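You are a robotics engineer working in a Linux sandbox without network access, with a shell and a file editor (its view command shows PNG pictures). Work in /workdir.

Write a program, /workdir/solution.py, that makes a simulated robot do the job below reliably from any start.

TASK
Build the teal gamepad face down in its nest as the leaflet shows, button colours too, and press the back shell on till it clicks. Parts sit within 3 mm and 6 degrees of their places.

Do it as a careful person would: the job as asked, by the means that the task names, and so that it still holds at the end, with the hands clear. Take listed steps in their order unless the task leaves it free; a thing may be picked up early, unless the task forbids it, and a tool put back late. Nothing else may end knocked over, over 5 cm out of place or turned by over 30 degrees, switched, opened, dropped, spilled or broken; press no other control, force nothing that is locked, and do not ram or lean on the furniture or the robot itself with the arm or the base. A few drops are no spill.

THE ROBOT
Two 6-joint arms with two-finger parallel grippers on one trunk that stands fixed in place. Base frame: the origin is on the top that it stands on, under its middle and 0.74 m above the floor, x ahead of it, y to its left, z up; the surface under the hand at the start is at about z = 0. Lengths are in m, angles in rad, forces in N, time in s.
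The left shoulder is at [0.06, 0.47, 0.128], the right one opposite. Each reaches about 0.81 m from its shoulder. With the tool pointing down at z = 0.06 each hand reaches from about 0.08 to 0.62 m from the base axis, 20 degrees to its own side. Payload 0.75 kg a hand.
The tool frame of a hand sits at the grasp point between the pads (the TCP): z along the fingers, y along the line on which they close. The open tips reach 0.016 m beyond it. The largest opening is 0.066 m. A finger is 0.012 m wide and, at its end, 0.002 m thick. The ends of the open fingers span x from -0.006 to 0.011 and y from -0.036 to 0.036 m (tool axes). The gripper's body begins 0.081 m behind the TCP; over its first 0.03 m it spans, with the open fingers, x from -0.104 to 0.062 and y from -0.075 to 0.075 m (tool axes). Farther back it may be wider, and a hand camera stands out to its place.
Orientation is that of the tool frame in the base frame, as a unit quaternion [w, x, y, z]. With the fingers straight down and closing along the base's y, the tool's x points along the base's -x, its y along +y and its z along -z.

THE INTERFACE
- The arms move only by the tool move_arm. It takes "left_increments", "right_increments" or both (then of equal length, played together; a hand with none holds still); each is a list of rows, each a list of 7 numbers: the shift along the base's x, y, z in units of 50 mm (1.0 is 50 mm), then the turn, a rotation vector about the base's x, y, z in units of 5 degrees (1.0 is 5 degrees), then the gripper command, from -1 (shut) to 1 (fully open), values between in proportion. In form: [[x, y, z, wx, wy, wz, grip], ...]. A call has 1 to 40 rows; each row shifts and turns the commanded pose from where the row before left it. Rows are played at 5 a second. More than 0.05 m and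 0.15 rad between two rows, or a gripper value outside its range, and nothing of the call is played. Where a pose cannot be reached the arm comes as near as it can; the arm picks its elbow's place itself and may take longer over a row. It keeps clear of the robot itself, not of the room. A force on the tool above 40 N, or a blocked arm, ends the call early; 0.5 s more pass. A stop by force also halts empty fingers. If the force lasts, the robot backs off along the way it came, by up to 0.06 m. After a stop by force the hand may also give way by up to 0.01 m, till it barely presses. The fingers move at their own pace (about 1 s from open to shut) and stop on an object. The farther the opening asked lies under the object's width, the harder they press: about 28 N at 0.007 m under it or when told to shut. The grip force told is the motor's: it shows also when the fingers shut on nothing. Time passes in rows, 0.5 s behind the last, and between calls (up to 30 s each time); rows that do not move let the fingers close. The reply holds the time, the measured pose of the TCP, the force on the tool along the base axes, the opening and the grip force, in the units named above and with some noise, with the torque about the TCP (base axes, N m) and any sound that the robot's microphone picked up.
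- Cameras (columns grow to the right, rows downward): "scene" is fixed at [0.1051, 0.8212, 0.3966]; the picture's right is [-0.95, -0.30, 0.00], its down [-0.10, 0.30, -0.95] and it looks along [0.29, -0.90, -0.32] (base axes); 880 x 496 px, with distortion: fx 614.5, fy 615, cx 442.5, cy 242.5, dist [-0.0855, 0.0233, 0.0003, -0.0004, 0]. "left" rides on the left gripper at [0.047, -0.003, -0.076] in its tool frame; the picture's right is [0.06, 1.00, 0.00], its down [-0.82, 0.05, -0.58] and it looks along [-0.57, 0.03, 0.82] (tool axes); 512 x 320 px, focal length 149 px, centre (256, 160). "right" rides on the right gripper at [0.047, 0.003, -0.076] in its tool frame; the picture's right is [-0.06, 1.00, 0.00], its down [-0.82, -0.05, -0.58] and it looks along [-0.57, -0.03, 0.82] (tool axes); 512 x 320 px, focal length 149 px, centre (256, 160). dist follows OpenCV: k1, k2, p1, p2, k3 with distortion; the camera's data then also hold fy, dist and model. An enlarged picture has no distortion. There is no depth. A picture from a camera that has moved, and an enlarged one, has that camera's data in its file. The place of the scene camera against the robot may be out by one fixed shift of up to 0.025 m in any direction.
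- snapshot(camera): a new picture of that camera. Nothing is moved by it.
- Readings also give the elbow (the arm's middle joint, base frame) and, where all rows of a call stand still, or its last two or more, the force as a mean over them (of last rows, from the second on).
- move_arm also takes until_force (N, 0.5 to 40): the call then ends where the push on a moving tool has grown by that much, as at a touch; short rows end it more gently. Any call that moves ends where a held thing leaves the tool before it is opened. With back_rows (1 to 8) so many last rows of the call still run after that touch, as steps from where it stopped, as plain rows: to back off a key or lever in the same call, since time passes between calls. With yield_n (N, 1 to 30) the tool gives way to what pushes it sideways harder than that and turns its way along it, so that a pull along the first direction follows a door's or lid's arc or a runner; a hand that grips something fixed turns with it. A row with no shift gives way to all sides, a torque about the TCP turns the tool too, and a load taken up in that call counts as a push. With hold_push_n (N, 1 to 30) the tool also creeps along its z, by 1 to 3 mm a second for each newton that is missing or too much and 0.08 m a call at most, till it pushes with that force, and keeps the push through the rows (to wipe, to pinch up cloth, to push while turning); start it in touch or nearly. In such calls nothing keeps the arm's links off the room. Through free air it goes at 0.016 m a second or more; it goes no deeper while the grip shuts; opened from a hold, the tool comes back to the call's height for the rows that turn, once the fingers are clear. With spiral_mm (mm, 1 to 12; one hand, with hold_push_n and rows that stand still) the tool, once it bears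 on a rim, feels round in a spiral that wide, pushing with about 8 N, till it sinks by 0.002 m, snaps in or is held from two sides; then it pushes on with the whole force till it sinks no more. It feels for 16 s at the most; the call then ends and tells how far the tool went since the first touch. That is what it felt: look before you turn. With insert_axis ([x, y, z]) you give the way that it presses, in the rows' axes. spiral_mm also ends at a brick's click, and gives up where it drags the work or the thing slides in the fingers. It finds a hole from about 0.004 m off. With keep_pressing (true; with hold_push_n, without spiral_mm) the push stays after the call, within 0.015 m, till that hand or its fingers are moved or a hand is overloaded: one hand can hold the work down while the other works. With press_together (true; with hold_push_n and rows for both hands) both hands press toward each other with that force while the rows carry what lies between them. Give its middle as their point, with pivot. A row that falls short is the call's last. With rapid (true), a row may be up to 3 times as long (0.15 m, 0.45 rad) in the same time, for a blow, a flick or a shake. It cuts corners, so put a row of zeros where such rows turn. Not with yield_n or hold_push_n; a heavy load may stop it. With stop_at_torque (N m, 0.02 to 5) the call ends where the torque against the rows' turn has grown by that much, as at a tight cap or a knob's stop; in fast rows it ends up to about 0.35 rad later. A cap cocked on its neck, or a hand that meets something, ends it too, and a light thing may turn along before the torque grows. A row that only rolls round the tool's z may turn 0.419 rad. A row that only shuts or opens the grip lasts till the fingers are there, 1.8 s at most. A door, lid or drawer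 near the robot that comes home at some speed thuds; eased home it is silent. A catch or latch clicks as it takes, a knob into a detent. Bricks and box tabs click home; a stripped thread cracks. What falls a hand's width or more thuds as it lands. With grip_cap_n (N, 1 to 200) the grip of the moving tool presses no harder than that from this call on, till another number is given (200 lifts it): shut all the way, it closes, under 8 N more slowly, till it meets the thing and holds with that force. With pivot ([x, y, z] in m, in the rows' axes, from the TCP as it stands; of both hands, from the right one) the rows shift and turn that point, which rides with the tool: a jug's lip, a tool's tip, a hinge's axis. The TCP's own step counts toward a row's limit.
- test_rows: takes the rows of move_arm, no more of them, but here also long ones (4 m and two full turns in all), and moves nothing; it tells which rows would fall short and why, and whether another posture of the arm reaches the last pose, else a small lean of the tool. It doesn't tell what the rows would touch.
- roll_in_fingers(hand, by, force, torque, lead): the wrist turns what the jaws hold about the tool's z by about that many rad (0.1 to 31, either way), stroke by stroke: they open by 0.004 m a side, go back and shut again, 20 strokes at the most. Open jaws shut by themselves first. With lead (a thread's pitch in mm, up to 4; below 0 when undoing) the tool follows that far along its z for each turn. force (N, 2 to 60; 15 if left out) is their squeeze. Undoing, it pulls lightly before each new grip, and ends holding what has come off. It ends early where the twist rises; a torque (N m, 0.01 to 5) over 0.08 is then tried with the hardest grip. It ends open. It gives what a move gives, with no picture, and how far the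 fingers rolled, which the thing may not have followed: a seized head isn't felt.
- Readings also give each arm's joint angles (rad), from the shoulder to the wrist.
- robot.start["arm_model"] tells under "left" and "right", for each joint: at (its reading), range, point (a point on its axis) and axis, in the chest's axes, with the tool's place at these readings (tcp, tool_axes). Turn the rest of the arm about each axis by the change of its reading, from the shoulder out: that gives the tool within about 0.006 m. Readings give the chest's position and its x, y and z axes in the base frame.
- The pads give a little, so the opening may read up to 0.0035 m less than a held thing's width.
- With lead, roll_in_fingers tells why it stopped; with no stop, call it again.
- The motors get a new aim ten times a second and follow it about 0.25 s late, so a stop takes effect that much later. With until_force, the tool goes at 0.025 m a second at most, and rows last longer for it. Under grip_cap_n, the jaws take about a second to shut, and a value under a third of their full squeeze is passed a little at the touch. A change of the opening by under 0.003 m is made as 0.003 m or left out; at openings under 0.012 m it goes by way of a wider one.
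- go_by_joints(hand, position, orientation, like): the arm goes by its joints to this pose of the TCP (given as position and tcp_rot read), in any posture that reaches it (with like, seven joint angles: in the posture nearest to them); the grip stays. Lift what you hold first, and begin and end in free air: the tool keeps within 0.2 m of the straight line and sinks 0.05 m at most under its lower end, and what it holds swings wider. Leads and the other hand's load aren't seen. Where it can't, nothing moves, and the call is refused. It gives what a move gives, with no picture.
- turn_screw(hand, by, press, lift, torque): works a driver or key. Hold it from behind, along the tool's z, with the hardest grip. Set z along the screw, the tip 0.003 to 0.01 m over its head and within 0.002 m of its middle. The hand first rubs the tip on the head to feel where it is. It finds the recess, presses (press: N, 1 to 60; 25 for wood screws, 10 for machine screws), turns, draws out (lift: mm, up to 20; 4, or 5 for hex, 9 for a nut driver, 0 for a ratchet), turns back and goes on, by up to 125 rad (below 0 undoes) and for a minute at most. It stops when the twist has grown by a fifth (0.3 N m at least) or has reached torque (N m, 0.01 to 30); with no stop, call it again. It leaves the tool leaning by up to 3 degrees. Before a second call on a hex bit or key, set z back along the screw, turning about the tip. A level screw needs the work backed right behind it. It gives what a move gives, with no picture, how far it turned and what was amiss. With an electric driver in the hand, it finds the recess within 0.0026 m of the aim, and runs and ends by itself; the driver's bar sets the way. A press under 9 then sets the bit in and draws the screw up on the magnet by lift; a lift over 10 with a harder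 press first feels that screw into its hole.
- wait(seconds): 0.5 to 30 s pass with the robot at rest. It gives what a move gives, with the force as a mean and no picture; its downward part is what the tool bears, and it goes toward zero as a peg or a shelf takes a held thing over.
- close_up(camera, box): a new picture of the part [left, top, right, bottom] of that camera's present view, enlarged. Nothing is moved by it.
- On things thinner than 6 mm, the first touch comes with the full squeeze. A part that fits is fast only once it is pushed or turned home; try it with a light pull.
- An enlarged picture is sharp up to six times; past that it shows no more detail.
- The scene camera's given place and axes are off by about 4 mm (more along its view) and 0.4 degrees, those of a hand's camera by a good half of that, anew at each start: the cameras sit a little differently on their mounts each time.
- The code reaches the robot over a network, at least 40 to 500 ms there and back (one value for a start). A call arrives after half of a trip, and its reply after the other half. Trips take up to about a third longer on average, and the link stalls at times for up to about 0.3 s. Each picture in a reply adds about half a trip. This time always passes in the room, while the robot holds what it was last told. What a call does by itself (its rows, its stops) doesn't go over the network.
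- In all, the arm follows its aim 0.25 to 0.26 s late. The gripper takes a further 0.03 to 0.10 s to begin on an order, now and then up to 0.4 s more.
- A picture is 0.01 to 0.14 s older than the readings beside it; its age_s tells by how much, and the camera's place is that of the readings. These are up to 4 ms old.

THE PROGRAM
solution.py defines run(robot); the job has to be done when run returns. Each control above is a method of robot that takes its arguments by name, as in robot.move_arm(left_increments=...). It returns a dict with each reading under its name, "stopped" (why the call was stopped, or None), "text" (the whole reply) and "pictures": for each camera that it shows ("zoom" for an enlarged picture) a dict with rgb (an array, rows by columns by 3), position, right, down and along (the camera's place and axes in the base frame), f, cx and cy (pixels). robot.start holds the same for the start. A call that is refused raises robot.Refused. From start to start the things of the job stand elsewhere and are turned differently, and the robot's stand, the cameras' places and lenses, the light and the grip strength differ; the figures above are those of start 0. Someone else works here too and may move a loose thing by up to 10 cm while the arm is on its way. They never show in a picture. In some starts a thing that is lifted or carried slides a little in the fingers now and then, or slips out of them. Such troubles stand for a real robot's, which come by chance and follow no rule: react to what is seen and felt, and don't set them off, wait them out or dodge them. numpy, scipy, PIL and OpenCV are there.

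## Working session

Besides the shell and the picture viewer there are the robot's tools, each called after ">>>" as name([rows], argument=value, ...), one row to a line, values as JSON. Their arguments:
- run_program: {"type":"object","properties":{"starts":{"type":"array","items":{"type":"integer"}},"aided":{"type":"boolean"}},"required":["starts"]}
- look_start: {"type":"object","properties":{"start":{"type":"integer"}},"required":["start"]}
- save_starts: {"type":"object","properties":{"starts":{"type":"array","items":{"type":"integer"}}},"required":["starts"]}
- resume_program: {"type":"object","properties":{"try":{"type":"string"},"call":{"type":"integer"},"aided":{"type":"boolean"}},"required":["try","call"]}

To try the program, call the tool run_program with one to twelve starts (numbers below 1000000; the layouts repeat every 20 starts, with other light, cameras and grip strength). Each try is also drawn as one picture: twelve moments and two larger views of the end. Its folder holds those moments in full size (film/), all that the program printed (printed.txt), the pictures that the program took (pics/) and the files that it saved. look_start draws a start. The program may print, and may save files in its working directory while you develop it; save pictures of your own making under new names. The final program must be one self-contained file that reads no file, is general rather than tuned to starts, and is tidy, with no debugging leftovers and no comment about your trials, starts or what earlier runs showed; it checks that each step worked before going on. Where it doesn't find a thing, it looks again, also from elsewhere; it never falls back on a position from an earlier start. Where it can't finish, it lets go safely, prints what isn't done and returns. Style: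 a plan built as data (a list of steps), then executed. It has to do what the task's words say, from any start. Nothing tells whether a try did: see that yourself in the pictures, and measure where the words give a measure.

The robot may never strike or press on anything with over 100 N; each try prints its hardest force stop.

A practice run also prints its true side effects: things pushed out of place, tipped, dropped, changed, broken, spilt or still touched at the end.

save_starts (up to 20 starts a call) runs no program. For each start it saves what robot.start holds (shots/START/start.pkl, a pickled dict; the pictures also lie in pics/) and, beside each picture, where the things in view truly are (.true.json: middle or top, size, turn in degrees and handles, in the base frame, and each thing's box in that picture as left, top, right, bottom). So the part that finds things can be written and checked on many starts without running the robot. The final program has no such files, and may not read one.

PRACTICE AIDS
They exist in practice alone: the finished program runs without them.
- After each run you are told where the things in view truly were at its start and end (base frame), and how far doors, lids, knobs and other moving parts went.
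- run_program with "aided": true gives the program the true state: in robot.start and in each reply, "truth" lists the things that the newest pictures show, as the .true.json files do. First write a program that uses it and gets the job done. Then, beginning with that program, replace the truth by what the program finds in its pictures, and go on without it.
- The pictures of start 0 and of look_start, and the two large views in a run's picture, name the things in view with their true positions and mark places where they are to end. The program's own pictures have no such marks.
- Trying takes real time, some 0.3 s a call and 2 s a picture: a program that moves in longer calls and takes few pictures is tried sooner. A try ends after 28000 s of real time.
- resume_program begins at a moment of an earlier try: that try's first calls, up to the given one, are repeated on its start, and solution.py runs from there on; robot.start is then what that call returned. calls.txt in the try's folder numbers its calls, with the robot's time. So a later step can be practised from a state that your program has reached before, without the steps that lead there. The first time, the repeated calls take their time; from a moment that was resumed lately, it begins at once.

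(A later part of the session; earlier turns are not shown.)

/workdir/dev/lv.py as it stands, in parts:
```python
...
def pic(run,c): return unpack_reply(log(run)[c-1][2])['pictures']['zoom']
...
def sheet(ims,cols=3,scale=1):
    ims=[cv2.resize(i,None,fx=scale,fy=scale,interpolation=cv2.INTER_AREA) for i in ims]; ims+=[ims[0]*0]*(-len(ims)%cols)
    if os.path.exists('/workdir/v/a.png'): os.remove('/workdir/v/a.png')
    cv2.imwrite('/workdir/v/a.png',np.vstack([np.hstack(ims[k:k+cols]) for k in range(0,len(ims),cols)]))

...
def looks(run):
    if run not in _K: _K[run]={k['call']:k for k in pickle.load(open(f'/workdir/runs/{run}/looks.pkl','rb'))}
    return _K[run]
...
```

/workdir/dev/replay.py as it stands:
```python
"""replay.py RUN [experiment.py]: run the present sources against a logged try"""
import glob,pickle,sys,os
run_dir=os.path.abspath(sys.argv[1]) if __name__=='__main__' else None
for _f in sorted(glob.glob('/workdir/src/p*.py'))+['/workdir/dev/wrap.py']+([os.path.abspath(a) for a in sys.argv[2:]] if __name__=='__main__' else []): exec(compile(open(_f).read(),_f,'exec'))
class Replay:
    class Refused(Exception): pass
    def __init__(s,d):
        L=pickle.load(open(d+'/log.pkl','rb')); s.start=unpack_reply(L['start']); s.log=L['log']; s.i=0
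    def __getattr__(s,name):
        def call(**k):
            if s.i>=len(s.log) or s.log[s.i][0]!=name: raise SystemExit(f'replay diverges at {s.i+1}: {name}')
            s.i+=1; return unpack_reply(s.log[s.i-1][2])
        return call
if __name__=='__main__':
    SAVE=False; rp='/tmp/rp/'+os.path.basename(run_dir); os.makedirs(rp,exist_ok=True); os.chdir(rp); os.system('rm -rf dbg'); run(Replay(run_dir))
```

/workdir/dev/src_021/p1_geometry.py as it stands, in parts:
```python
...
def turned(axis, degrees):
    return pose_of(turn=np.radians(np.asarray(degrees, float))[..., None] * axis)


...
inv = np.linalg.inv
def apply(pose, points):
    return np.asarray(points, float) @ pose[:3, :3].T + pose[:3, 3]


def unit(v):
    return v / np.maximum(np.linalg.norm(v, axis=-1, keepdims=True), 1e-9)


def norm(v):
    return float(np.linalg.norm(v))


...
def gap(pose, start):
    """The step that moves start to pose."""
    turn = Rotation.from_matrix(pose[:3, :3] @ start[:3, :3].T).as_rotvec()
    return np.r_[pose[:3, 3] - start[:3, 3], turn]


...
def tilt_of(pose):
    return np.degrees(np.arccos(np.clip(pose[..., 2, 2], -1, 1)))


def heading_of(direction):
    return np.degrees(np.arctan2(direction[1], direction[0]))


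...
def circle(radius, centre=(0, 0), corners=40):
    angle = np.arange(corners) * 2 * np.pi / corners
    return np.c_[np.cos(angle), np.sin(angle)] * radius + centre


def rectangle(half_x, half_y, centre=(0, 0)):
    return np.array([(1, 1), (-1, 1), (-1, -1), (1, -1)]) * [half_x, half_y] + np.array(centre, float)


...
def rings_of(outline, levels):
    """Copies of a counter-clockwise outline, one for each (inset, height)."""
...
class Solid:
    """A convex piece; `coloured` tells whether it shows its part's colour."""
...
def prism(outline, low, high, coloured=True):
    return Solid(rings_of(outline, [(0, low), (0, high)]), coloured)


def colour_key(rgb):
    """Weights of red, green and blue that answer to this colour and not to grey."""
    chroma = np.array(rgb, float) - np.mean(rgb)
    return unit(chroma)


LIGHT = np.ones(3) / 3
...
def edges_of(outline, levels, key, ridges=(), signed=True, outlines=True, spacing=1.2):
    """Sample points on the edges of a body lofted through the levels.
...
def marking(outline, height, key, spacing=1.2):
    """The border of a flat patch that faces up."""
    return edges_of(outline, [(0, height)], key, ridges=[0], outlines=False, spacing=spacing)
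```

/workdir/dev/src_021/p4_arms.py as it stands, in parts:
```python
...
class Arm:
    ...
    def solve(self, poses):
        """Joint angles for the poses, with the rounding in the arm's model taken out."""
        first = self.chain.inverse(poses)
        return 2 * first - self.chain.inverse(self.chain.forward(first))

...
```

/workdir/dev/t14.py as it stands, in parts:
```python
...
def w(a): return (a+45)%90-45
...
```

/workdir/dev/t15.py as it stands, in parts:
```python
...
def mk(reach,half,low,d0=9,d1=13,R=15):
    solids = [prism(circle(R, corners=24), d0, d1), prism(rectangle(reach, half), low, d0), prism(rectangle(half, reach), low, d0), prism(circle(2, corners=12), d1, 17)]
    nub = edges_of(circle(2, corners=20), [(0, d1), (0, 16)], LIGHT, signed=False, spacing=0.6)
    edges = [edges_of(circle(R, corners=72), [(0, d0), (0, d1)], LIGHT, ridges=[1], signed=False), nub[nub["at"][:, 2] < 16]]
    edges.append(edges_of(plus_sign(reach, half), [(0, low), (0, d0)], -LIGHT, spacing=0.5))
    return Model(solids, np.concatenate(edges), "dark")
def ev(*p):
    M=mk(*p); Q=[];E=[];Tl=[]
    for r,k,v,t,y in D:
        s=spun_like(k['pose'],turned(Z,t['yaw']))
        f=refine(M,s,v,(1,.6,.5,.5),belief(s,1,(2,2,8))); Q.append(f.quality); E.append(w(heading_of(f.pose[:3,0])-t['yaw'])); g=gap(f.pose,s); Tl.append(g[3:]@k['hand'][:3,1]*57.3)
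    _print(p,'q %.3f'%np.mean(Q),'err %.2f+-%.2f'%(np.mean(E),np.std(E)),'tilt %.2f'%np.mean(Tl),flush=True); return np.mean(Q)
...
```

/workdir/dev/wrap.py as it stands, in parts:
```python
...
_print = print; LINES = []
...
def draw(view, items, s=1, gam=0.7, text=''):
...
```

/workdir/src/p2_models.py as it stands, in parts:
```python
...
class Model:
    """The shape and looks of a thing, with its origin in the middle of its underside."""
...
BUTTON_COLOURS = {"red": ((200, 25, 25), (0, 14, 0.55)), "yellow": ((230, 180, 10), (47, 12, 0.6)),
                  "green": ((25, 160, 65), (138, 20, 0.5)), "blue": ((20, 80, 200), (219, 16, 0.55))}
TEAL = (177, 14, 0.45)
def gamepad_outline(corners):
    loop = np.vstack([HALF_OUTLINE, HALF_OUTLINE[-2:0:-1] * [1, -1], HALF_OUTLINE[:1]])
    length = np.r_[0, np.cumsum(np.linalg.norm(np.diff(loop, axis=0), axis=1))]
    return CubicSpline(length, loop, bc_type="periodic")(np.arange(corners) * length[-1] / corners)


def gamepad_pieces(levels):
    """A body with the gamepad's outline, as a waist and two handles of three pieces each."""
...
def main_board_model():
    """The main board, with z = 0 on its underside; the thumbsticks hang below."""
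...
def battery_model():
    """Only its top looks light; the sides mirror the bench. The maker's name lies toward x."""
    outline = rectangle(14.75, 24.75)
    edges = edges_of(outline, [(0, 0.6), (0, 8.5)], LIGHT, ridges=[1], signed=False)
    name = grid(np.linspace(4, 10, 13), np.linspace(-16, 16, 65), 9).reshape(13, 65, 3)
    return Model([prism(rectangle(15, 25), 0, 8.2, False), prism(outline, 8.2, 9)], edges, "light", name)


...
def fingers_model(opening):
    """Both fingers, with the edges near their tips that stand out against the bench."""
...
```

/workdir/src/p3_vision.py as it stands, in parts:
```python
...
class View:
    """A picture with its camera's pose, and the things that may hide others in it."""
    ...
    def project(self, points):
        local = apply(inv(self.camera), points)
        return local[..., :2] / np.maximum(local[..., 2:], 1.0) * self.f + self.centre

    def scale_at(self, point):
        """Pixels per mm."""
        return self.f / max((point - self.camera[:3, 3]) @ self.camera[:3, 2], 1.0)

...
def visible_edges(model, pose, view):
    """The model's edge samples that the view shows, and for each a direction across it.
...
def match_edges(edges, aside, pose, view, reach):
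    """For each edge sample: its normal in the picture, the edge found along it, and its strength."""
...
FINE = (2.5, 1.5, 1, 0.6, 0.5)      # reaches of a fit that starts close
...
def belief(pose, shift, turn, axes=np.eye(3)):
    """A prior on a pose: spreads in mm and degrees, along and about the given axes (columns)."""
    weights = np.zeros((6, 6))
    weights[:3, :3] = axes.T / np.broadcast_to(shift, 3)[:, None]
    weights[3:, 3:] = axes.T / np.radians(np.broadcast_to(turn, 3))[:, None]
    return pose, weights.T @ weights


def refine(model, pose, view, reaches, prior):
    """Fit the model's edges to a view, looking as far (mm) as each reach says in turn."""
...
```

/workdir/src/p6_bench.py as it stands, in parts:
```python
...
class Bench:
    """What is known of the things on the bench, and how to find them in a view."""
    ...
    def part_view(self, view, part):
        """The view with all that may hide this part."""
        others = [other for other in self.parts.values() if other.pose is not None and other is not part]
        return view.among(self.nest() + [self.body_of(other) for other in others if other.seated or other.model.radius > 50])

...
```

```bash
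cd /workdir/dev; cat > t16.py <<'E'
from t15 import *
from replay import _print
for p in [(12.7,4.2,.3),(12.7,4.2,.5),(12.75,4.25,.3),(12.75,4.25,.7),(12.7,4.25,.4,9.3),(12.7,4.25,.4,8.7),(12.7,4.25,.4,9,13.3),(12.7,4.25,.4,9,12.7),(12.7,4.25,.4,9,13,14.85),(12.7,4.25,.4,9,13,15.1),(12.7,4.25,.4)]: ev(*p)
M=mk(12.7,4.25,.4)
for mode in range(3):
  E=[]
  for r,k,v,t,y in D:
    pose=k['pose']
    if mode==0: f=max([refine(M,s,v,FINE[2:],belief(s,0.5,(1,1,4))) for s in pose@turned(Z,np.arange(-45,45,5))],key=lambda f:f.quality)
    else:
        f=max([refine(M,s,v,FINE[2:],belief(s,0.5,(1,1,8))) for s in pose@turned(Z,np.arange(-45,45,5))],key=lambda f:f.quality)
        if mode==2: f=refine(M,f.pose,v,FINE[2:],belief(f.pose,1,(2,2,15)))
    E.append(w(heading_of(f.pose[:3,0])-t['yaw']))
  _print(np.round(E,1),np.std(E))
E
python3 t16.py
```

```text
(12.7, 4.2, 0.3) q 0.867 err 0.29+-0.57 tilt 0.17
(12.7, 4.2, 0.5) q 0.870 err 0.24+-0.59 tilt 0.43
(12.75, 4.25, 0.3) q 0.870 err 0.26+-0.58 tilt 0.01
(12.75, 4.25, 0.7) q 0.859 err 0.17+-0.64 tilt 0.47
(12.7, 4.25, 0.4, 9.3) q 0.853 err 0.24+-0.57 tilt 0.14
(12.7, 4.25, 0.4, 8.7) q 0.848 err 0.25+-0.57 tilt 0.29
(12.7, 4.25, 0.4, 9, 13.3) q 0.865 err 0.30+-0.58 tilt 0.01
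(12.7, 4.25, 0.4, 9, 12.7) q 0.854 err 0.20+-0.59 tilt 0.43
(12.7, 4.25, 0.4, 9, 13, 14.85) q 0.860 err 0.23+-0.57 tilt -0.32
(12.7, 4.25, 0.4, 9, 13, 15.1) q 0.876 err 0.26+-0.58 tilt 0.64
(12.7, 4.25, 0.4) q 0.870 err 0.25+-0.57 tilt 0.26
[ 0.8  0.5  0.6 -1.2 -0.2 -0.2  0.3  0.4  1.   0.3 -0.2  1.6  0.4 -0.  -0.4  0.3 -0.2  0.6  1.   0.   0.3 -0.4] 0.580391149198514
[ 0.8  0.6  0.4 -1.3 -0.2 -0.   0.4  0.6  0.9  0.5 -0.4  1.6  0.4  0.1 -0.3  0.2 -0.1  0.5  0.9  0.2  0.2 -0.2] 0.5679695131330946
[ 0.9  0.7  0.4 -1.3 -0.3  0.1  0.4  0.4  1.   0.4 -0.3  1.7  0.3  0.2 -0.3  0.1 -0.1  0.4  0.8  0.2  0.2 -0.3] 0.5788147511339801
```

```bash
cd /workdir; cat > dev/seg.sh <<'E'
#!/bin/bash
# seg.sh RUN 'from' 'to' : compact log
awk -v a="===== $2" -v b="===== $3" 'index($0,a){f=1} index($0,b){f=0} f' /workdir/runs/$1/dev.txt | sed 's/  */ /g' | awk '!/ down /{print substr($0,1,150); next} {n=split($0,a," "); printf "%s down %s left %s ...", a[1],a[4],a[6]; for(i=n-3;i<=n;i++) printf " %s",a[i]; print ""}'
E
chmod +x dev/seg.sh; dev/seg.sh 021_start49 'back shell' zzz; dev/seg.sh 021_start18 'back shell' zzz
```

```text
[479 905s] ===== back shell
[482 915s] located [433.1 147.2 7.2] tilt 0.0 yaw 0.5 s0.84
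[482 915s] plan left final c1.7 w58.3 o66.0 pick az -90 lean -15 put az -90 lean -15 q3 1.01
[485 921s] approach q0.79 n164 [ 0.5 -0.1 0.6 0.1 0.4 -0.3] 
[490 down pick left 0.2 ... 3.0/2.5/2 3.0/2.0/3 1.7/1.6/3 0.2/0.5/2
[492 932s] grip 57.0
[494 938s] STOPPED stopped in row 3 (left hand): the held thing left the tool; the commanded pose is now the measured one
[494 938s] >>> Trouble: the left arm was stopped in row 3 (left hand): the held thing left the tool.
[495 939s] grip 0.0
[497 942s] see_shell q0.98 n199 [-0.3 -0.6 0.5 -0.1 0. -0.1] 
[497 942s] ===== back shell
[501 952s] located [432.5 149.5 8. ] tilt 1.7 yaw 2.1 s0.87
[501 952s] plan left final c2.6 w58.3 o66.0 pick az -88 lean -20 put az -90 lean -20 q3 1.13
[504 959s] approach q0.82 n159 [ 0.4 0.2 -0.2 0.1 -0.2 -0.2] 
[509 down pick left 0.3 ... 6.4/0.3/4 2.8/0.9/4 2.3/0.5/1 0.3/0.2/2
[511 971s] grip 57.0
[515 981s] see_shell q0.94 n69 [ 0.7 0.7 -0.3 0.1 0. 0.3] 
[518 986s] measure_load q0.69 n160 [ 2.2 0.3 1. 0.3 0.4 -0.7] 
[518 986s] measure_load q0.68 n161 [ 1.8 0.2 1.7 0.4 0.2 -0.6] 
[525 down insert left 7.4 ... 11.3/0.5/1 9.2/0.8/3 8.3/1.6/4 7.4/1.8/11
[530 1004s] see_shell q0.91 n70 [-0.1 -0.5 -0.2 0.1 0.1 0. ] 
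[533 1009s] measure_load q0.71 n162 [ 0. -0. 0.4 -0. 1.3 0. ] 
[533 1009s] measure_load q0.72 n162 [-0.5 -0.1 1.1 -0.1 1.2 0.2] 
[542 down insert left 6.0 ... 11.1/0.5/-1 6.5/0.9/1 6.4/0.9/3 6.0/0.8/8
[546 1030s] see_shell q0.97 n59 [-0.3 0.3 0.5 0.2 -0. 0.2] 
[549 1034s] measure_load q0.74 n162 [-0.3 -0.1 0.3 0.2 -0.7 0. ] 
[549 1034s] measure_load q0.76 n162 [-0.8 -0.1 0.8 0.1 -0.9 0.2] 
[558 down insert left 5.5 ... 7.4/1.3/3 6.5/1.3/4 6.4/1.4/6 5.5/1.3/13
[562 1053s] see_shell q0.92 n72 [ 0.7 -0.7 -0.2 0.1 0. -0.1] 
[565 1058s] measure_load q0.69 n164 [-0. -0.1 0.3 -0.1 1. 0.1] 
[565 1058s] measure_load q0.69 n163 [-0.1 -0. 0.3 -0.2 1. 0.1] 
[576 down insert left 0.3 ... 4.1/0.4/3 3.2/0.9/7 0.7/1.5/8 0.3/1.6/11
[580 1081s] check q0.87 n219 [ 0.2 -0.9 0.9 0.1 0.8 0. ] across 1.4 along -0.5
[580 1081s] ===== press
[583 1091s] grip 0.0
[591 down press_home left 2.7 ... 6.7/0.5/3 5.9/0.5/3 3.8/1.2/8 2.7/1.5/12
[597 1110s] HEARD snap
[599 1114s] press True 53.6/5 52.9/15 51.8/18 51.4/17 51.0/22 49.8/25 49.6/29
[600 1117s] >>> The back shell has clicked home.
[601 1120s] >>> sim 1120 real 1627 cpu 135
[477 735s] ===== back shell
[480 743s] located [435.5 147.6 6.9] tilt 0.1 yaw 0.2 s0.93
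[480 743s] plan left final c1.7 w58.3 o66.0 pick az -90 lean -15 put az -90 lean -15 q3 0.99
[483 748s] approach q0.91 n164 [ 0.2 0.4 -0.6 0.1 0.3 -0.1] 
[488 down pick left -2.0 ... 6.9/0.5/3 3.7/1.3/4 1.7/0.4/3 -2.0/0.5/2
[490 757s] grip 57.1
[494 765s] see_shell q0.94 n52 [-0.5 0. 0.3 0.1 -0. 0.1] 
[497 768s] measure_load q0.85 n162 [ 0.7 0.3 -0.3 0.2 0.5 0.1] 
[505 down insert left 3.3 ... 5.3/1.6/9 5.2/1.0/2 4.9/0.6/10 3.3/0.1/11
[509 783s] see_shell q1.00 n40 [ 0.2 0. 0.3 -0. 0. -0.1] 
[511 785s] see_shell q1.00 n73 [-0.2 0.2 -0.6 0. 0.2 -0.1] 
[514 788s] measure_load q0.87 n162 [ 0.1 -0. -0.2 -0. -0.3 0. ] 
[522 down insert left 5.6 ... 11.3/1.7/3 8.0/0.7/0 6.1/1.7/10 5.6/1.4/13
[526 802s] see_shell q1.00 n40 [ 0.4 -0.3 0.2 -0. 0. -0. ] 
[528 804s] see_shell q0.96 n58 [ 0.5 0. -0.1 0.2 0. 0.1] 
[531 808s] measure_load q0.88 n162 [ 0.1 0. -0. -0.1 1. 0. ] 
[541 down insert left 0.7 ... 6.3/1.9/3 3.3/1.9/4 2.2/1.8/6 0.7/1.6/10
[545 825s] check q0.99 n219 [ 0.7 -0.6 0.6 0.4 0.9 -0. ] across 1.4 along -0.4
[545 825s] ===== press
[548 833s] grip 0.0
[557 down press_home left 2.0 ... 8.5/0.8/4 4.8/1.2/4 2.8/0.7/8 2.0/1.0/12
[562 849s] HEARD snap
[564 852s] press True 52.3/7 51.7/13 50.8/15 51.6/23 49.2/23 48.8/27
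[565 854s] >>> The back shell has clicked home.
[566 858s] >>> sim 858 real 1314 cpu 134
```

```bash
cd /workdir/dev; cat > mf.py <<'E'
"""joint fit of model parameters on logged close-ups"""
from lv import *
from replay import _print
from scipy.spatial import cKDTree
def data(word,whos=('pick','approach','measure_load','check'),qmin=.55,runs=('019','021'),most=90):
    F=f'/tmp/mf_{word}.pkl'
    if not os.path.exists(F):
        D=[]
        for run in sorted(os.listdir('/workdir/runs')):
            if run[:3] not in runs: continue
            seen=set()
            for k in pickle.load(open(f'/workdir/runs/{run}/keep.pkl','rb')):
                if word in k['name'] and k['who'] in whos and k['q']>qmin and k['call'] not in seen:
                    seen.add(k['call']); D.append((run,k,pic(run,k['call']),looks(run)[k['call']]))
        pickle.dump(D,open(F,'wb'))
    D=pickle.load(open(F,'rb')); D=D[::max(1,round(len(D)/most))]; out=[]; B=Bench()
    for run,k,p,L in D:
        v=View(p,k['camera'],k['balance'],[(fingers_model(round(k['opening'])).solids,k['hand'])])
        if k['who']!='measure_load':
            B.shell=L['shell']
            for n,(pose,score,seated,seat) in L['parts'].items():
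                q=B.parts[n]; q.pose,q.score,q.seated,q.seat=pose,score,seated,seat
            own=[q for q in B.parts.values() if q.model is B.parts[k['name']].model and q.pose is not None]
            own=min(own,key=lambda q:norm(gap(q.pose,k['pose'])[:3])) if own else None
            v=B.part_view(v,own)
        out.append(dict(run=run,k=k,v=v,pose=k['pose']))
    return out
def fitp(make,p,D,sig,iters=5):
    names=list(p); x0=np.array([p[n] for n in names],float); x=x0.copy(); S=np.array([sig.get(n,1.) for n in names])
    for it in range(iters+1):
        M=make(**dict(zip(names,x))); dA=[]
        for j in range(len(x)):
            for h in (1e-3,-1e-3,1e-5):
                y=x.copy(); y[j]+=h; e=make(**dict(zip(names,y))).edges
                if len(e)==len(M.edges): break
            dA.append((e['at']-M.edges['at'])/h)
        dA=np.array(dA); tree=cKDTree(np.c_[M.edges['at'],M.edges['along']])
        H=np.diag(1/S**2)*len(D)*.3; g=H@(x0-x); Q={}
        for d in D:
            v=d['v']; f=refine(M,d['pose'],v,(.8,.6,.5),belief(d['k']['pose'],3,3)); d['pose']=pose=f.pose; d['q']=f.quality; Q.setdefault(d['k']['who'],[]).append(f.quality)
            if f.count<20: continue
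            e,a=visible_edges(M,pose,v); sc=v.scale_at(apply(pose,M.middle)); span=max(2,(.9 if it<2 else .5)*sc)
            n,t,st=match_edges(e,a,pose,v,span); idx=tree.query(np.c_[e['at'],e['along']])[1]
            P=apply(pose,e['at']); miss=((t-v.project(P))*n).sum(1); loc=apply(inv(v.camera),P)
            sl=np.c_[n,-(n*loc[:,:2]).sum(1)/loc[:,2]]*v.f/loc[:,2:]@v.camera[:3,:3].T
            Jp=np.c_[sl,np.cross(P-pose[:3,3],sl)]; Jx=np.einsum('jik,ik->ij',dA[:,idx]@pose[:3,:3].T,sl)
            spread=max(.5,span/3); w=st/(1+(miss/spread)**2)/spread**2*min(1,30/len(e))
            A=Jp.T@(Jp*w[:,None])+belief(pose,3,3)[1]; Bm=Jp.T@(Jx*w[:,None]); K=np.linalg.solve(A,Bm)
            H+=Jx.T@(Jx*w[:,None])-Bm.T@K; g+=Jx.T@(w*miss)-K.T@(Jp.T@(w*miss))
        if it in(0,iters): _print(' '.join(f'{n}={a:.2f}' for n,a in zip(names,x)),'|',' '.join(f'{w[:5]} {np.mean(q):.3f}({len(q)})' for w,q in Q.items()),flush=True)
        if it<iters: x=x+np.linalg.solve(H,g)
    for w in Q:
        G=[]
        for d in D:
            if d['k']['who']==w:
                gg=gap(d['pose'],d['k']['prior'] if w=='check' else d['k']['pose']); R=d['k']['hand'][:3,:3] if w=='measure_load' else np.eye(3)
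                G.append(np.r_[gg[:3]@R,np.degrees(gg[3:]@R)])
        _print('  ',w,'vs prior' if w=='check' else 'vs old fit',np.median(G,0).round(2),'sd',np.std(G,0).round(2))
    return M
E
cat > mf1.py <<'E'
from mf import *
def back(i0,z1,i1,i2,z2,i3,z3,i4,z4,i5,z5,lx,ly,lhx,lhy,lz):
    key = colour_key((10, 150, 145))
    profile = [(i0, 0), (i1, z1), (i2, z2), (i3, z3), (i4, z4), (i5, z5)]
    edges = [edges_of(gamepad_outline(160), profile, key, spacing=4), marking(rectangle(lhx, lhy, (lx,ly))[::-1], lz, key, 2)]
    return Model(gamepad_pieces(profile), np.concatenate(edges), TEAL)
D=data('back')
M=fitp(back,dict(i0=.3,z1=7,i1=.3,i2=1.7,z2=11.4,i3=3.4,z3=14.5,i4=6.6,z4=17.1,i5=10.5,z5=18,lx=-7.5,ly=0,lhx=9.25,lhy=20.3,lz=18),D,dict(ly=.01,z1=.1,z2=.1,z3=.3,i4=.1,i5=.1,lz=2,lx=2),8)
sheet([draw(d['v'],[(M,d['pose'])],text=f"{d['run']} {d['k']['call']} {d['q']:.2f}") for d in D[::len(D)//6][:6]],3)
E
time python3 mf1.py
```

```text
i0=0.30 z1=7.00 i1=0.30 i2=1.70 z2=11.40 i3=3.40 z3=14.50 i4=6.60 z4=17.10 i5=10.50 z5=18.00 lx=-7.50 ly=0.00 lhx=9.25 lhy=20.30 lz=18.00 | pick 0.890(6) measu 0.815(16) check 0.917(11) appro 0.928(7)
i0=0.42 z1=7.00 i1=0.39 i2=1.48 z2=11.40 i3=3.41 z3=14.49 i4=6.60 z4=17.08 i5=10.50 z5=18.00 lx=-7.00 ly=0.00 lhx=9.47 lhy=20.57 lz=17.53 | pick 0.976(6) measu 0.913(16) check 0.977(11) appro 0.982(7)
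   pick vs old fit [-0.18 -0.13  0.17 -0.16 -0.6  -0.09] sd [0.02 0.23 0.13 0.13 0.14 0.09]
   measure_load vs old fit [-0.44 -0.15  0.27 -0.38 -0.1   0.3 ] sd [0.32 0.07 0.41 0.19 0.13 0.13]
   check vs prior [ 0.52 -1.04  1.04  0.19  0.24 -0.08] sd [0.69 0.58 0.54 0.14 0.25 0.19]
   approach vs old fit [-0.32 -0.14  0.13  0.09 -0.07 -0.15] sd [0.11 0.29 0.2  0.14 0.38 0.13]
real	0m18.332s
user	0m18.258s
sys	0m0.192s
```

View /workdir/v/a.png

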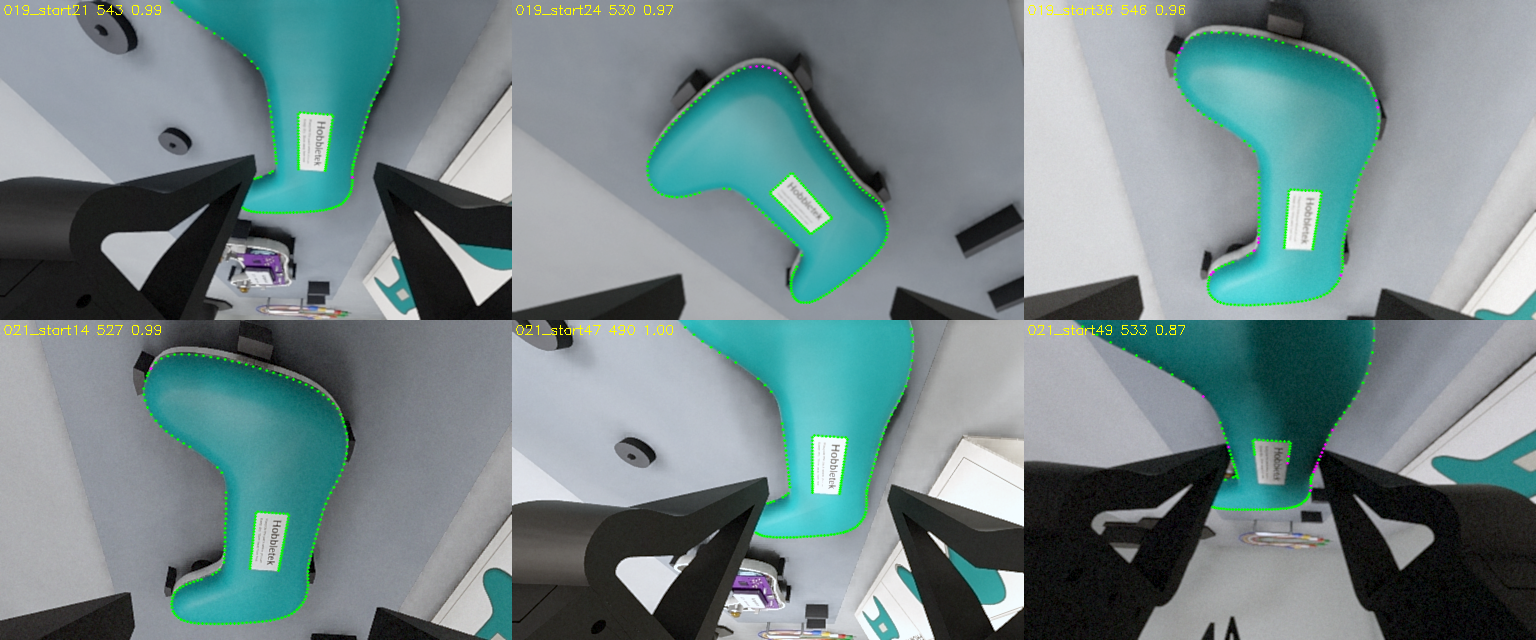

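```bash
cd /workdir/dev; cat > mf2.py <<'E'
from mf import *
def pcb(px,py,th,fx,fhx,fhy,ft,hx,hy,hr,cx,cy,ch,cz):
    base=main_board_model()
    key = colour_key((105, 30, 135))
    plate, frame = rectangle(px, py), rectangle(fhx, fhy, (fx, 0))
    edges = [edges_of(plate, [(0, 0), (0, th)], key, spacing=2.5), edges_of(frame, [(0, th), (0, ft)], -key, spacing=2.5)]
    for side in (1, -1):
        edges += [marking(circle(hr, (hx, hy * side), 10)[::-1], th, key), marking(rectangle(ch, ch, (cx, cy * side))[::-1], cz, key, 2.5)]
    return Model(base.solids, np.concatenate(edges), (282, 22, 0.4))
def bat(hx,hy,lo,hi):
    b=battery_model(); return Model(b.solids,edges_of(rectangle(hx,hy), [(0, lo), (0, hi)], LIGHT, ridges=[1], signed=False),'light')
def mot(R,c0,z1,c1,z2,wr,wa,w0,w1,pr,pz):
    key = colour_key((190, 140, 30)); angle = np.radians(np.linspace(-wa, wa, 21)); weight = wr * np.c_[np.cos(angle), np.sin(angle)]
    can = [(c0, 0), (0, c0), (0, z1), (c1, z2)]
    edges = [edges_of(circle(R, corners=48), can, LIGHT, ridges=[0, 2, 3], signed=False), edges_of(weight, [(0, w0), (0, w1)], key, ridges=[1], spacing=0.9), marking(circle(pr, corners=10)[::-1], pz, key)]
    return Model([Solid(rings_of(circle(R, corners=24), can), False), prism(weight, w0, w1)], np.concatenate(edges), (41, 14, 0.5))
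def pad(R,h,pr,pz):
    key = colour_key((140, 190, 215)) + LIGHT / 2
    edges = [edges_of(circle(R, corners=72), [(0, 0), (0, h)], key, ridges=[1]), marking(circle(pr, corners=20)[::-1], pz, key)]
    return Model([prism(circle(R, corners=24), 0, h)], np.concatenate(edges), (196, 12, 0.17))
def but(col):
  def f(R,r0,z0,r1,z1,z2):
    rgb, colour = BUTTON_COLOURS[col]; levels = [(R-r0, z0), (R-r1, 1), (R-r1, z1), (0, z1), (0, z2)]
    solids = [Solid(rings_of(circle(R, corners=24), part)) for part in (levels[:3], levels[3:])]
    return Model(solids, edges_of(circle(R), levels, colour_key(rgb), ridges=[4], spacing=0.8), colour)
  return f
w=sys.argv[1]
if w=='a':
    _print('pcb'); fitp(pcb,dict(px=24,py=60,th=1.6,fx=-4,fhx=17.3,fhy=27.3,ft=5.6,hx=19,hy=24,hr=2.3,cx=-4,cy=41,ch=5,cz=2.6),data('main'),dict(py=.02),6)
    _print('bat'); fitp(bat,dict(hx=14.75,hy=24.75,lo=.6,hi=8.5),data('battery'),dict(hy=.1,hi=.02),6)
    _print('pad'); fitp(pad,dict(R=17.5,h=3,pr=2.5,pz=3.1),data(' pad'),dict(R=.02),6)
else:
    _print('mot'); fitp(mot,dict(R=11,c0=1,z1=15,c1=1,z2=16,wr=8.6,wa=103.5,w0=16.5,w1=20.7,pr=1.1,pz=21),data('motor'),dict(R=.02,wa=5,z2=.02),6)
    for c in('red','blue'):
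        _print(c); fitp(but(c),dict(R=7,r0=4.3,z0=0,r1=5.3,z1=9,z2=13),data(c),dict(R=.02,z2=.02),6)
E
python3 mf2.py a > /tmp/a.txt 2>&1 & python3 mf2.py b > /tmp/b.txt 2>&1; wait; cat /tmp/a.txt /tmp/b.txt
```

```text
Traceback (most recent call last):
  File "/workdir/dev/mf2.py", line 29, in <module>
    _print('pcb'); fitp(pcb,dict(px=24,py=60,th=1.6,fx=-4,fhx=17.3,fhy=27.3,ft=5.6,hx=19,hy=24,hr=2.3,cx=-4,cy=41,ch=5,cz=2.6),data('main'),dict(py=.02),6)
    ^^^^^^
NameError: name '_print' is not defined. Did you mean: 'print'?
Traceback (most recent call last):
  File "/workdir/dev/mf2.py", line 33, in <module>
    _print('mot'); fitp(mot,dict(R=11,c0=1,z1=15,c1=1,z2=16,wr=8.6,wa=103.5,w0=16.5,w1=20.7,pr=1.1,pz=21),data('motor'),dict(R=.02,wa=5,z2=.02),6)
    ^^^^^^
NameError: name '_print' is not defined. Did you mean: 'print'?
```

```bash
cd /workdir/dev; sed -i '1a from replay import _print' mf2.py; python3 mf2.py a > /tmp/a.txt 2>&1 & python3 mf2.py b > /tmp/b.txt 2>&1; wait; cat /tmp/a.txt /tmp/b.txt
```

```text
pcb
px=24.00 py=60.00 th=1.60 fx=-4.00 fhx=17.30 fhy=27.30 ft=5.60 hx=19.00 hy=24.00 hr=2.30 cx=-4.00 cy=41.00 ch=5.00 cz=2.60 | pick 0.840(11) measu 0.742(21) check 0.768(16) appro 0.871(7)
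px=23.98 py=60.00 th=1.51 fx=-4.46 fhx=17.37 fhy=27.40 ft=5.52 hx=19.04 hy=24.05 hr=2.21 cx=-4.02 cy=41.07 ch=5.00 cz=2.07 | pick 0.942(11) measu 0.858(21) check 0.821(16) appro 0.972(7)
   pick vs old fit [ 0.07 -0.01  0.12 -0.    0.18 -0.04] sd [0.09 0.04 0.05 0.08 0.73 0.03]
   measure_load vs old fit [-0.04 -0.06 -0.13 -0.11  0.09  0.03] sd [0.1  0.07 0.08 0.27 0.5  0.07]
   check vs prior [ 0.31  0.54 -0.9  -0.09 -0.13  0.21] sd [1.69 1.77 1.58 0.19 4.18 0.23]
   approach vs old fit [ 0.05  0.01  0.13 -0.06  0.28 -0.06] sd [0.07 0.03 0.06 0.12 0.7  0.02]
bat
hx=14.75 hy=24.75 lo=0.60 hi=8.50 | pick 0.882(8) measu 0.759(23) check 0.882(16) appro 0.875(6)
hx=14.81 hy=24.75 lo=0.81 hi=8.50 | pick 0.890(8) measu 0.777(23) check 0.881(16) appro 0.889(6)
   pick vs old fit [ 0.01  0.07 -0.23  0.07 -0.01 -0.02] sd [0.08 0.27 0.34 1.31 0.51 0.12]
   measure_load vs old fit [-0.07  0.02  0.2  -0.02 -0.15 -0.01] sd [0.19 0.07 0.39 0.67 0.55 0.31]
   check vs prior [ 0.11  0.89  0.34  0.31  0.39 -0.06] sd [0.64 1.29 1.4  2.22 0.88 0.27]
   approach vs old fit [ 0.03  0.07 -0.25  0.23 -0.02  0.  ] sd [0.07 0.06 0.03 0.26 0.3  0.01]
pad
R=17.50 h=3.00 pr=2.50 pz=3.10 | pick 0.978(19) measu 0.744(39) check 0.859(41) appro 0.964(20)
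R=17.50 h=3.04 pr=2.56 pz=3.06 | pick 0.977(19) measu 0.748(39) check 0.863(41) appro 0.965(20)
   pick vs old fit [ 0.01 -0.   -0.06  0.04 -0.   -0.01] sd [0.01 0.02 0.03 0.14 0.16 0.08]
   measure_load vs old fit [-0.01  0.01  0.07 -0.16  0.14 -0.  ] sd [0.11 0.05 0.22 0.51 0.51 0.15]
   check vs prior [ 0.22  0.15 -0.36  0.01 -0.23 -0.04] sd [0.86 0.63 1.01 2.19 2.34 0.27]
   approach vs old fit [ 0.03  0.01 -0.12 -0.04 -0.    0.01] sd [0.01 0.07 0.03 0.13 0.07 0.09]
mot
R=11.00 c0=1.00 z1=15.00 c1=1.00 z2=16.00 wr=8.60 wa=103.50 w0=16.50 w1=20.70 pr=1.10 pz=21.00 | pick 0.779(21) measu 0.781(40) check 0.821(33) appro 0.757(19)
R=11.00 c0=0.99 z1=14.92 c1=1.02 z2=16.00 wr=8.79 wa=103.35 w0=16.63 w1=20.77 pr=1.08 pz=21.08 | pick 0.836(21) measu 0.832(40) check 0.859(33) appro 0.806(19)
   pick vs old fit [ 0.02  0.01 -0.66 -0.1   0.1   0.09] sd [0.52 0.26 0.53 0.55 1.21 0.6 ]
   measure_load vs old fit [-0.19 -0.01  0.77  0.06  0.36  0.11] sd [0.23 0.07 0.3  0.49 0.67 0.91]
   check vs prior [ 0.1   0.05  0.43 -0.1   0.04 -0.2 ] sd [0.29 0.28 0.26 0.23 0.32 1.21]
   approach vs old fit [-0.    0.08 -0.45  0.04 -0.    0.1 ] sd [0.18 0.17 0.33 0.54 0.71 0.54]
red
R=7.00 r0=4.30 z0=0.00 r1=5.30 z1=9.00 z2=13.00 | pick 0.930(13) measu 0.859(41) check 0.897(24) appro 0.909(10)
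R=7.00 r0=4.30 z0=0.00 r1=5.60 z1=8.84 z2=13.00 | pick 0.933(13) measu 0.880(41) check 0.901(24) appro 0.933(10)
   pick vs old fit [ 0.09  0.01 -0.23  0.07 -0.45  0.  ] sd [0.36 0.24 0.38 0.9  1.39 0.21]
   measure_load vs old fit [-0.39 -0.07  0.68  0.27 -0.96 -0.  ] sd [0.39 0.18 0.45 0.84 1.46 0.28]
   check vs prior [ 0.15  0.11 -0.87  0.07 -0.61 -0.49] sd [1.38 1.32 1.19 3.73 1.88 1.71]
   approach vs old fit [ 0.36  0.14 -0.58  0.26 -0.6   0.15] sd [0.41 0.4  0.21 0.64 0.81 0.11]
blue
R=7.00 r0=4.30 z0=0.00 r1=5.30 z1=9.00 z2=13.00 | pick 0.897(12) measu 0.885(27) check 0.912(20) appro 0.900(11)
R=7.00 r0=4.46 z0=-0.18 r1=5.57 z1=8.85 z2=13.00 | pick 0.888(12) measu 0.913(27) check 0.915(20) appro 0.909(11)
   pick vs old fit [ 0.25 -0.06 -0.45 -0.25 -0.74  0.04] sd [0.38 0.34 0.39 1.37 0.97 0.26]
   measure_load vs old fit [-0.65  0.    0.8  -0.05 -0.91 -0.  ] sd [0.34 0.23 0.47 1.22 1.07 0.47]
   check vs prior [ 0.67  0.26 -1.3   0.17 -0.52 -1.22] sd [0.97 0.97 0.61 2.1  0.55 2.29]
   approach vs old fit [ 0.32  0.3  -0.51  0.73 -0.62 -0.04] sd [0.32 0.25 0.24 0.46 0.52 0.14]
```

```bash
cd /workdir/dev; cat > mf3.py <<'E'
from mf import *
from replay import _print
def but(col):
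  def f(R,r0,z0,r1,zc,r2,z1,z2):
    rgb, colour = BUTTON_COLOURS[col]; levels = [(R-r0, z0), (R-r1, zc), (R-r2, z1), (0, z1), (0, z2)]
    solids = [Solid(rings_of(circle(R, corners=24), part)) for part in (levels[:3], levels[3:])]
    return Model(solids, edges_of(circle(R), levels, colour_key(rgb), ridges=[4], spacing=0.8), colour)
  return f
ims=[]
for c in sys.argv[1:]:
    D=data(c); _print(c); M=fitp(but(c),dict(R=6.94,r0=4.3,z0=0,r1=5.4,zc=1,r2=5.4,z1=9,z2=13),D,dict(R=.005,z2=.005,z0=.05),6)
    S=sorted([d for d in D if d['k']['who']=='measure_load'],key=lambda d:(d['pose'][:3,2]@unit(d['v'].camera[:3,3]-d['pose'][:3,3])))[:2]+[d for d in D if tilt_of(d['pose'])>60][:1]
    for d in S:
        p=d['v'].project(apply(d['pose'],M.middle)).astype(int)*3; im=draw(d['v'],[(M,d['pose'])],s=3); im=cv2.copyMakeBorder(im,200,200,200,200,0); ims.append(im[p[1]:p[1]+400,p[0]:p[0]+400])
if 'blue' in sys.argv: sheet(ims,3)
E
python3 mf3.py red yellow > /tmp/a.txt 2>&1 & python3 mf3.py blue green > /tmp/b.txt 2>&1; wait; cat /tmp/a.txt /tmp/b.txt | grep -v "pick vs\|^R=6.94 r0=4.30"
```

```text
red
R=6.94 r0=4.41 z0=-0.00 r1=5.56 zc=1.22 r2=5.45 z1=8.91 z2=13.00 | pick 0.932(13) measu 0.865(41) check 0.884(24) appro 0.938(10)
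   measure_load vs old fit [-0.05 -0.04  0.04  0.3  -0.79  0.03] sd [0.32 0.17 0.38 0.9  1.54 0.29]
   check vs prior [ 0.02 -0.02  0.02  0.08 -0.9  -0.52] sd [1.33 1.09 1.26 3.88 1.97 1.68]
   approach vs old fit [-0.02  0.02  0.33  0.24 -0.46  0.08] sd [0.09 0.06 0.23 0.54 0.74 0.16]
yellow
   measure_load vs old fit [-0.18 -0.03 -0.02  0.14 -1.    0.  ] sd [0.29 0.19 0.36 1.03 0.74 0.25]
   check vs prior [-0.04  0.15 -0.6  -0.38  0.4   0.54] sd [0.53 0.64 0.76 1.92 1.33 2.44]
   approach vs old fit [-0.06  0.    0.44  0.24 -0.64  0.03] sd [0.05 0.06 0.12 0.56 0.58 0.15]
blue
R=6.94 r0=4.40 z0=-0.00 r1=5.52 zc=1.21 r2=5.47 z1=8.99 z2=13.00 | pick 0.884(12) measu 0.904(27) check 0.890(20) appro 0.908(11)
   measure_load vs old fit [-0.17  0.   -0.05 -0.09 -0.72 -0.02] sd [0.31 0.24 0.42 1.26 1.1  0.5 ]
   check vs prior [ 0.15  0.12 -0.42  0.2  -0.8  -1.19] sd [0.82 0.81 0.7  2.2  0.75 2.26]
   approach vs old fit [-0.01 -0.    0.43  0.57 -0.38 -0.05] sd [0.05 0.24 0.21 0.39 0.46 0.11]
green
R=6.94 r0=4.39 z0=-0.00 r1=5.49 zc=1.23 r2=5.43 z1=8.97 z2=13.00 | pick 0.873(12) measu 0.844(31) check 0.894(19) appro 0.875(10)
   measure_load vs old fit [-0.07 -0.02 -0.21  0.02 -0.76  0.01] sd [0.18 0.26 0.32 1.51 0.45 0.16]
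   check vs prior [-0.2   0.11 -0.59  0.82  0.76  1.1 ] sd [0.5  0.58 0.49 0.99 0.91 2.61]
   approach vs old fit [-0.09 -0.11  0.62  0.35 -0.45  0.05] sd [0.05 0.11 0.08 0.32 0.54 0.1 ]
```

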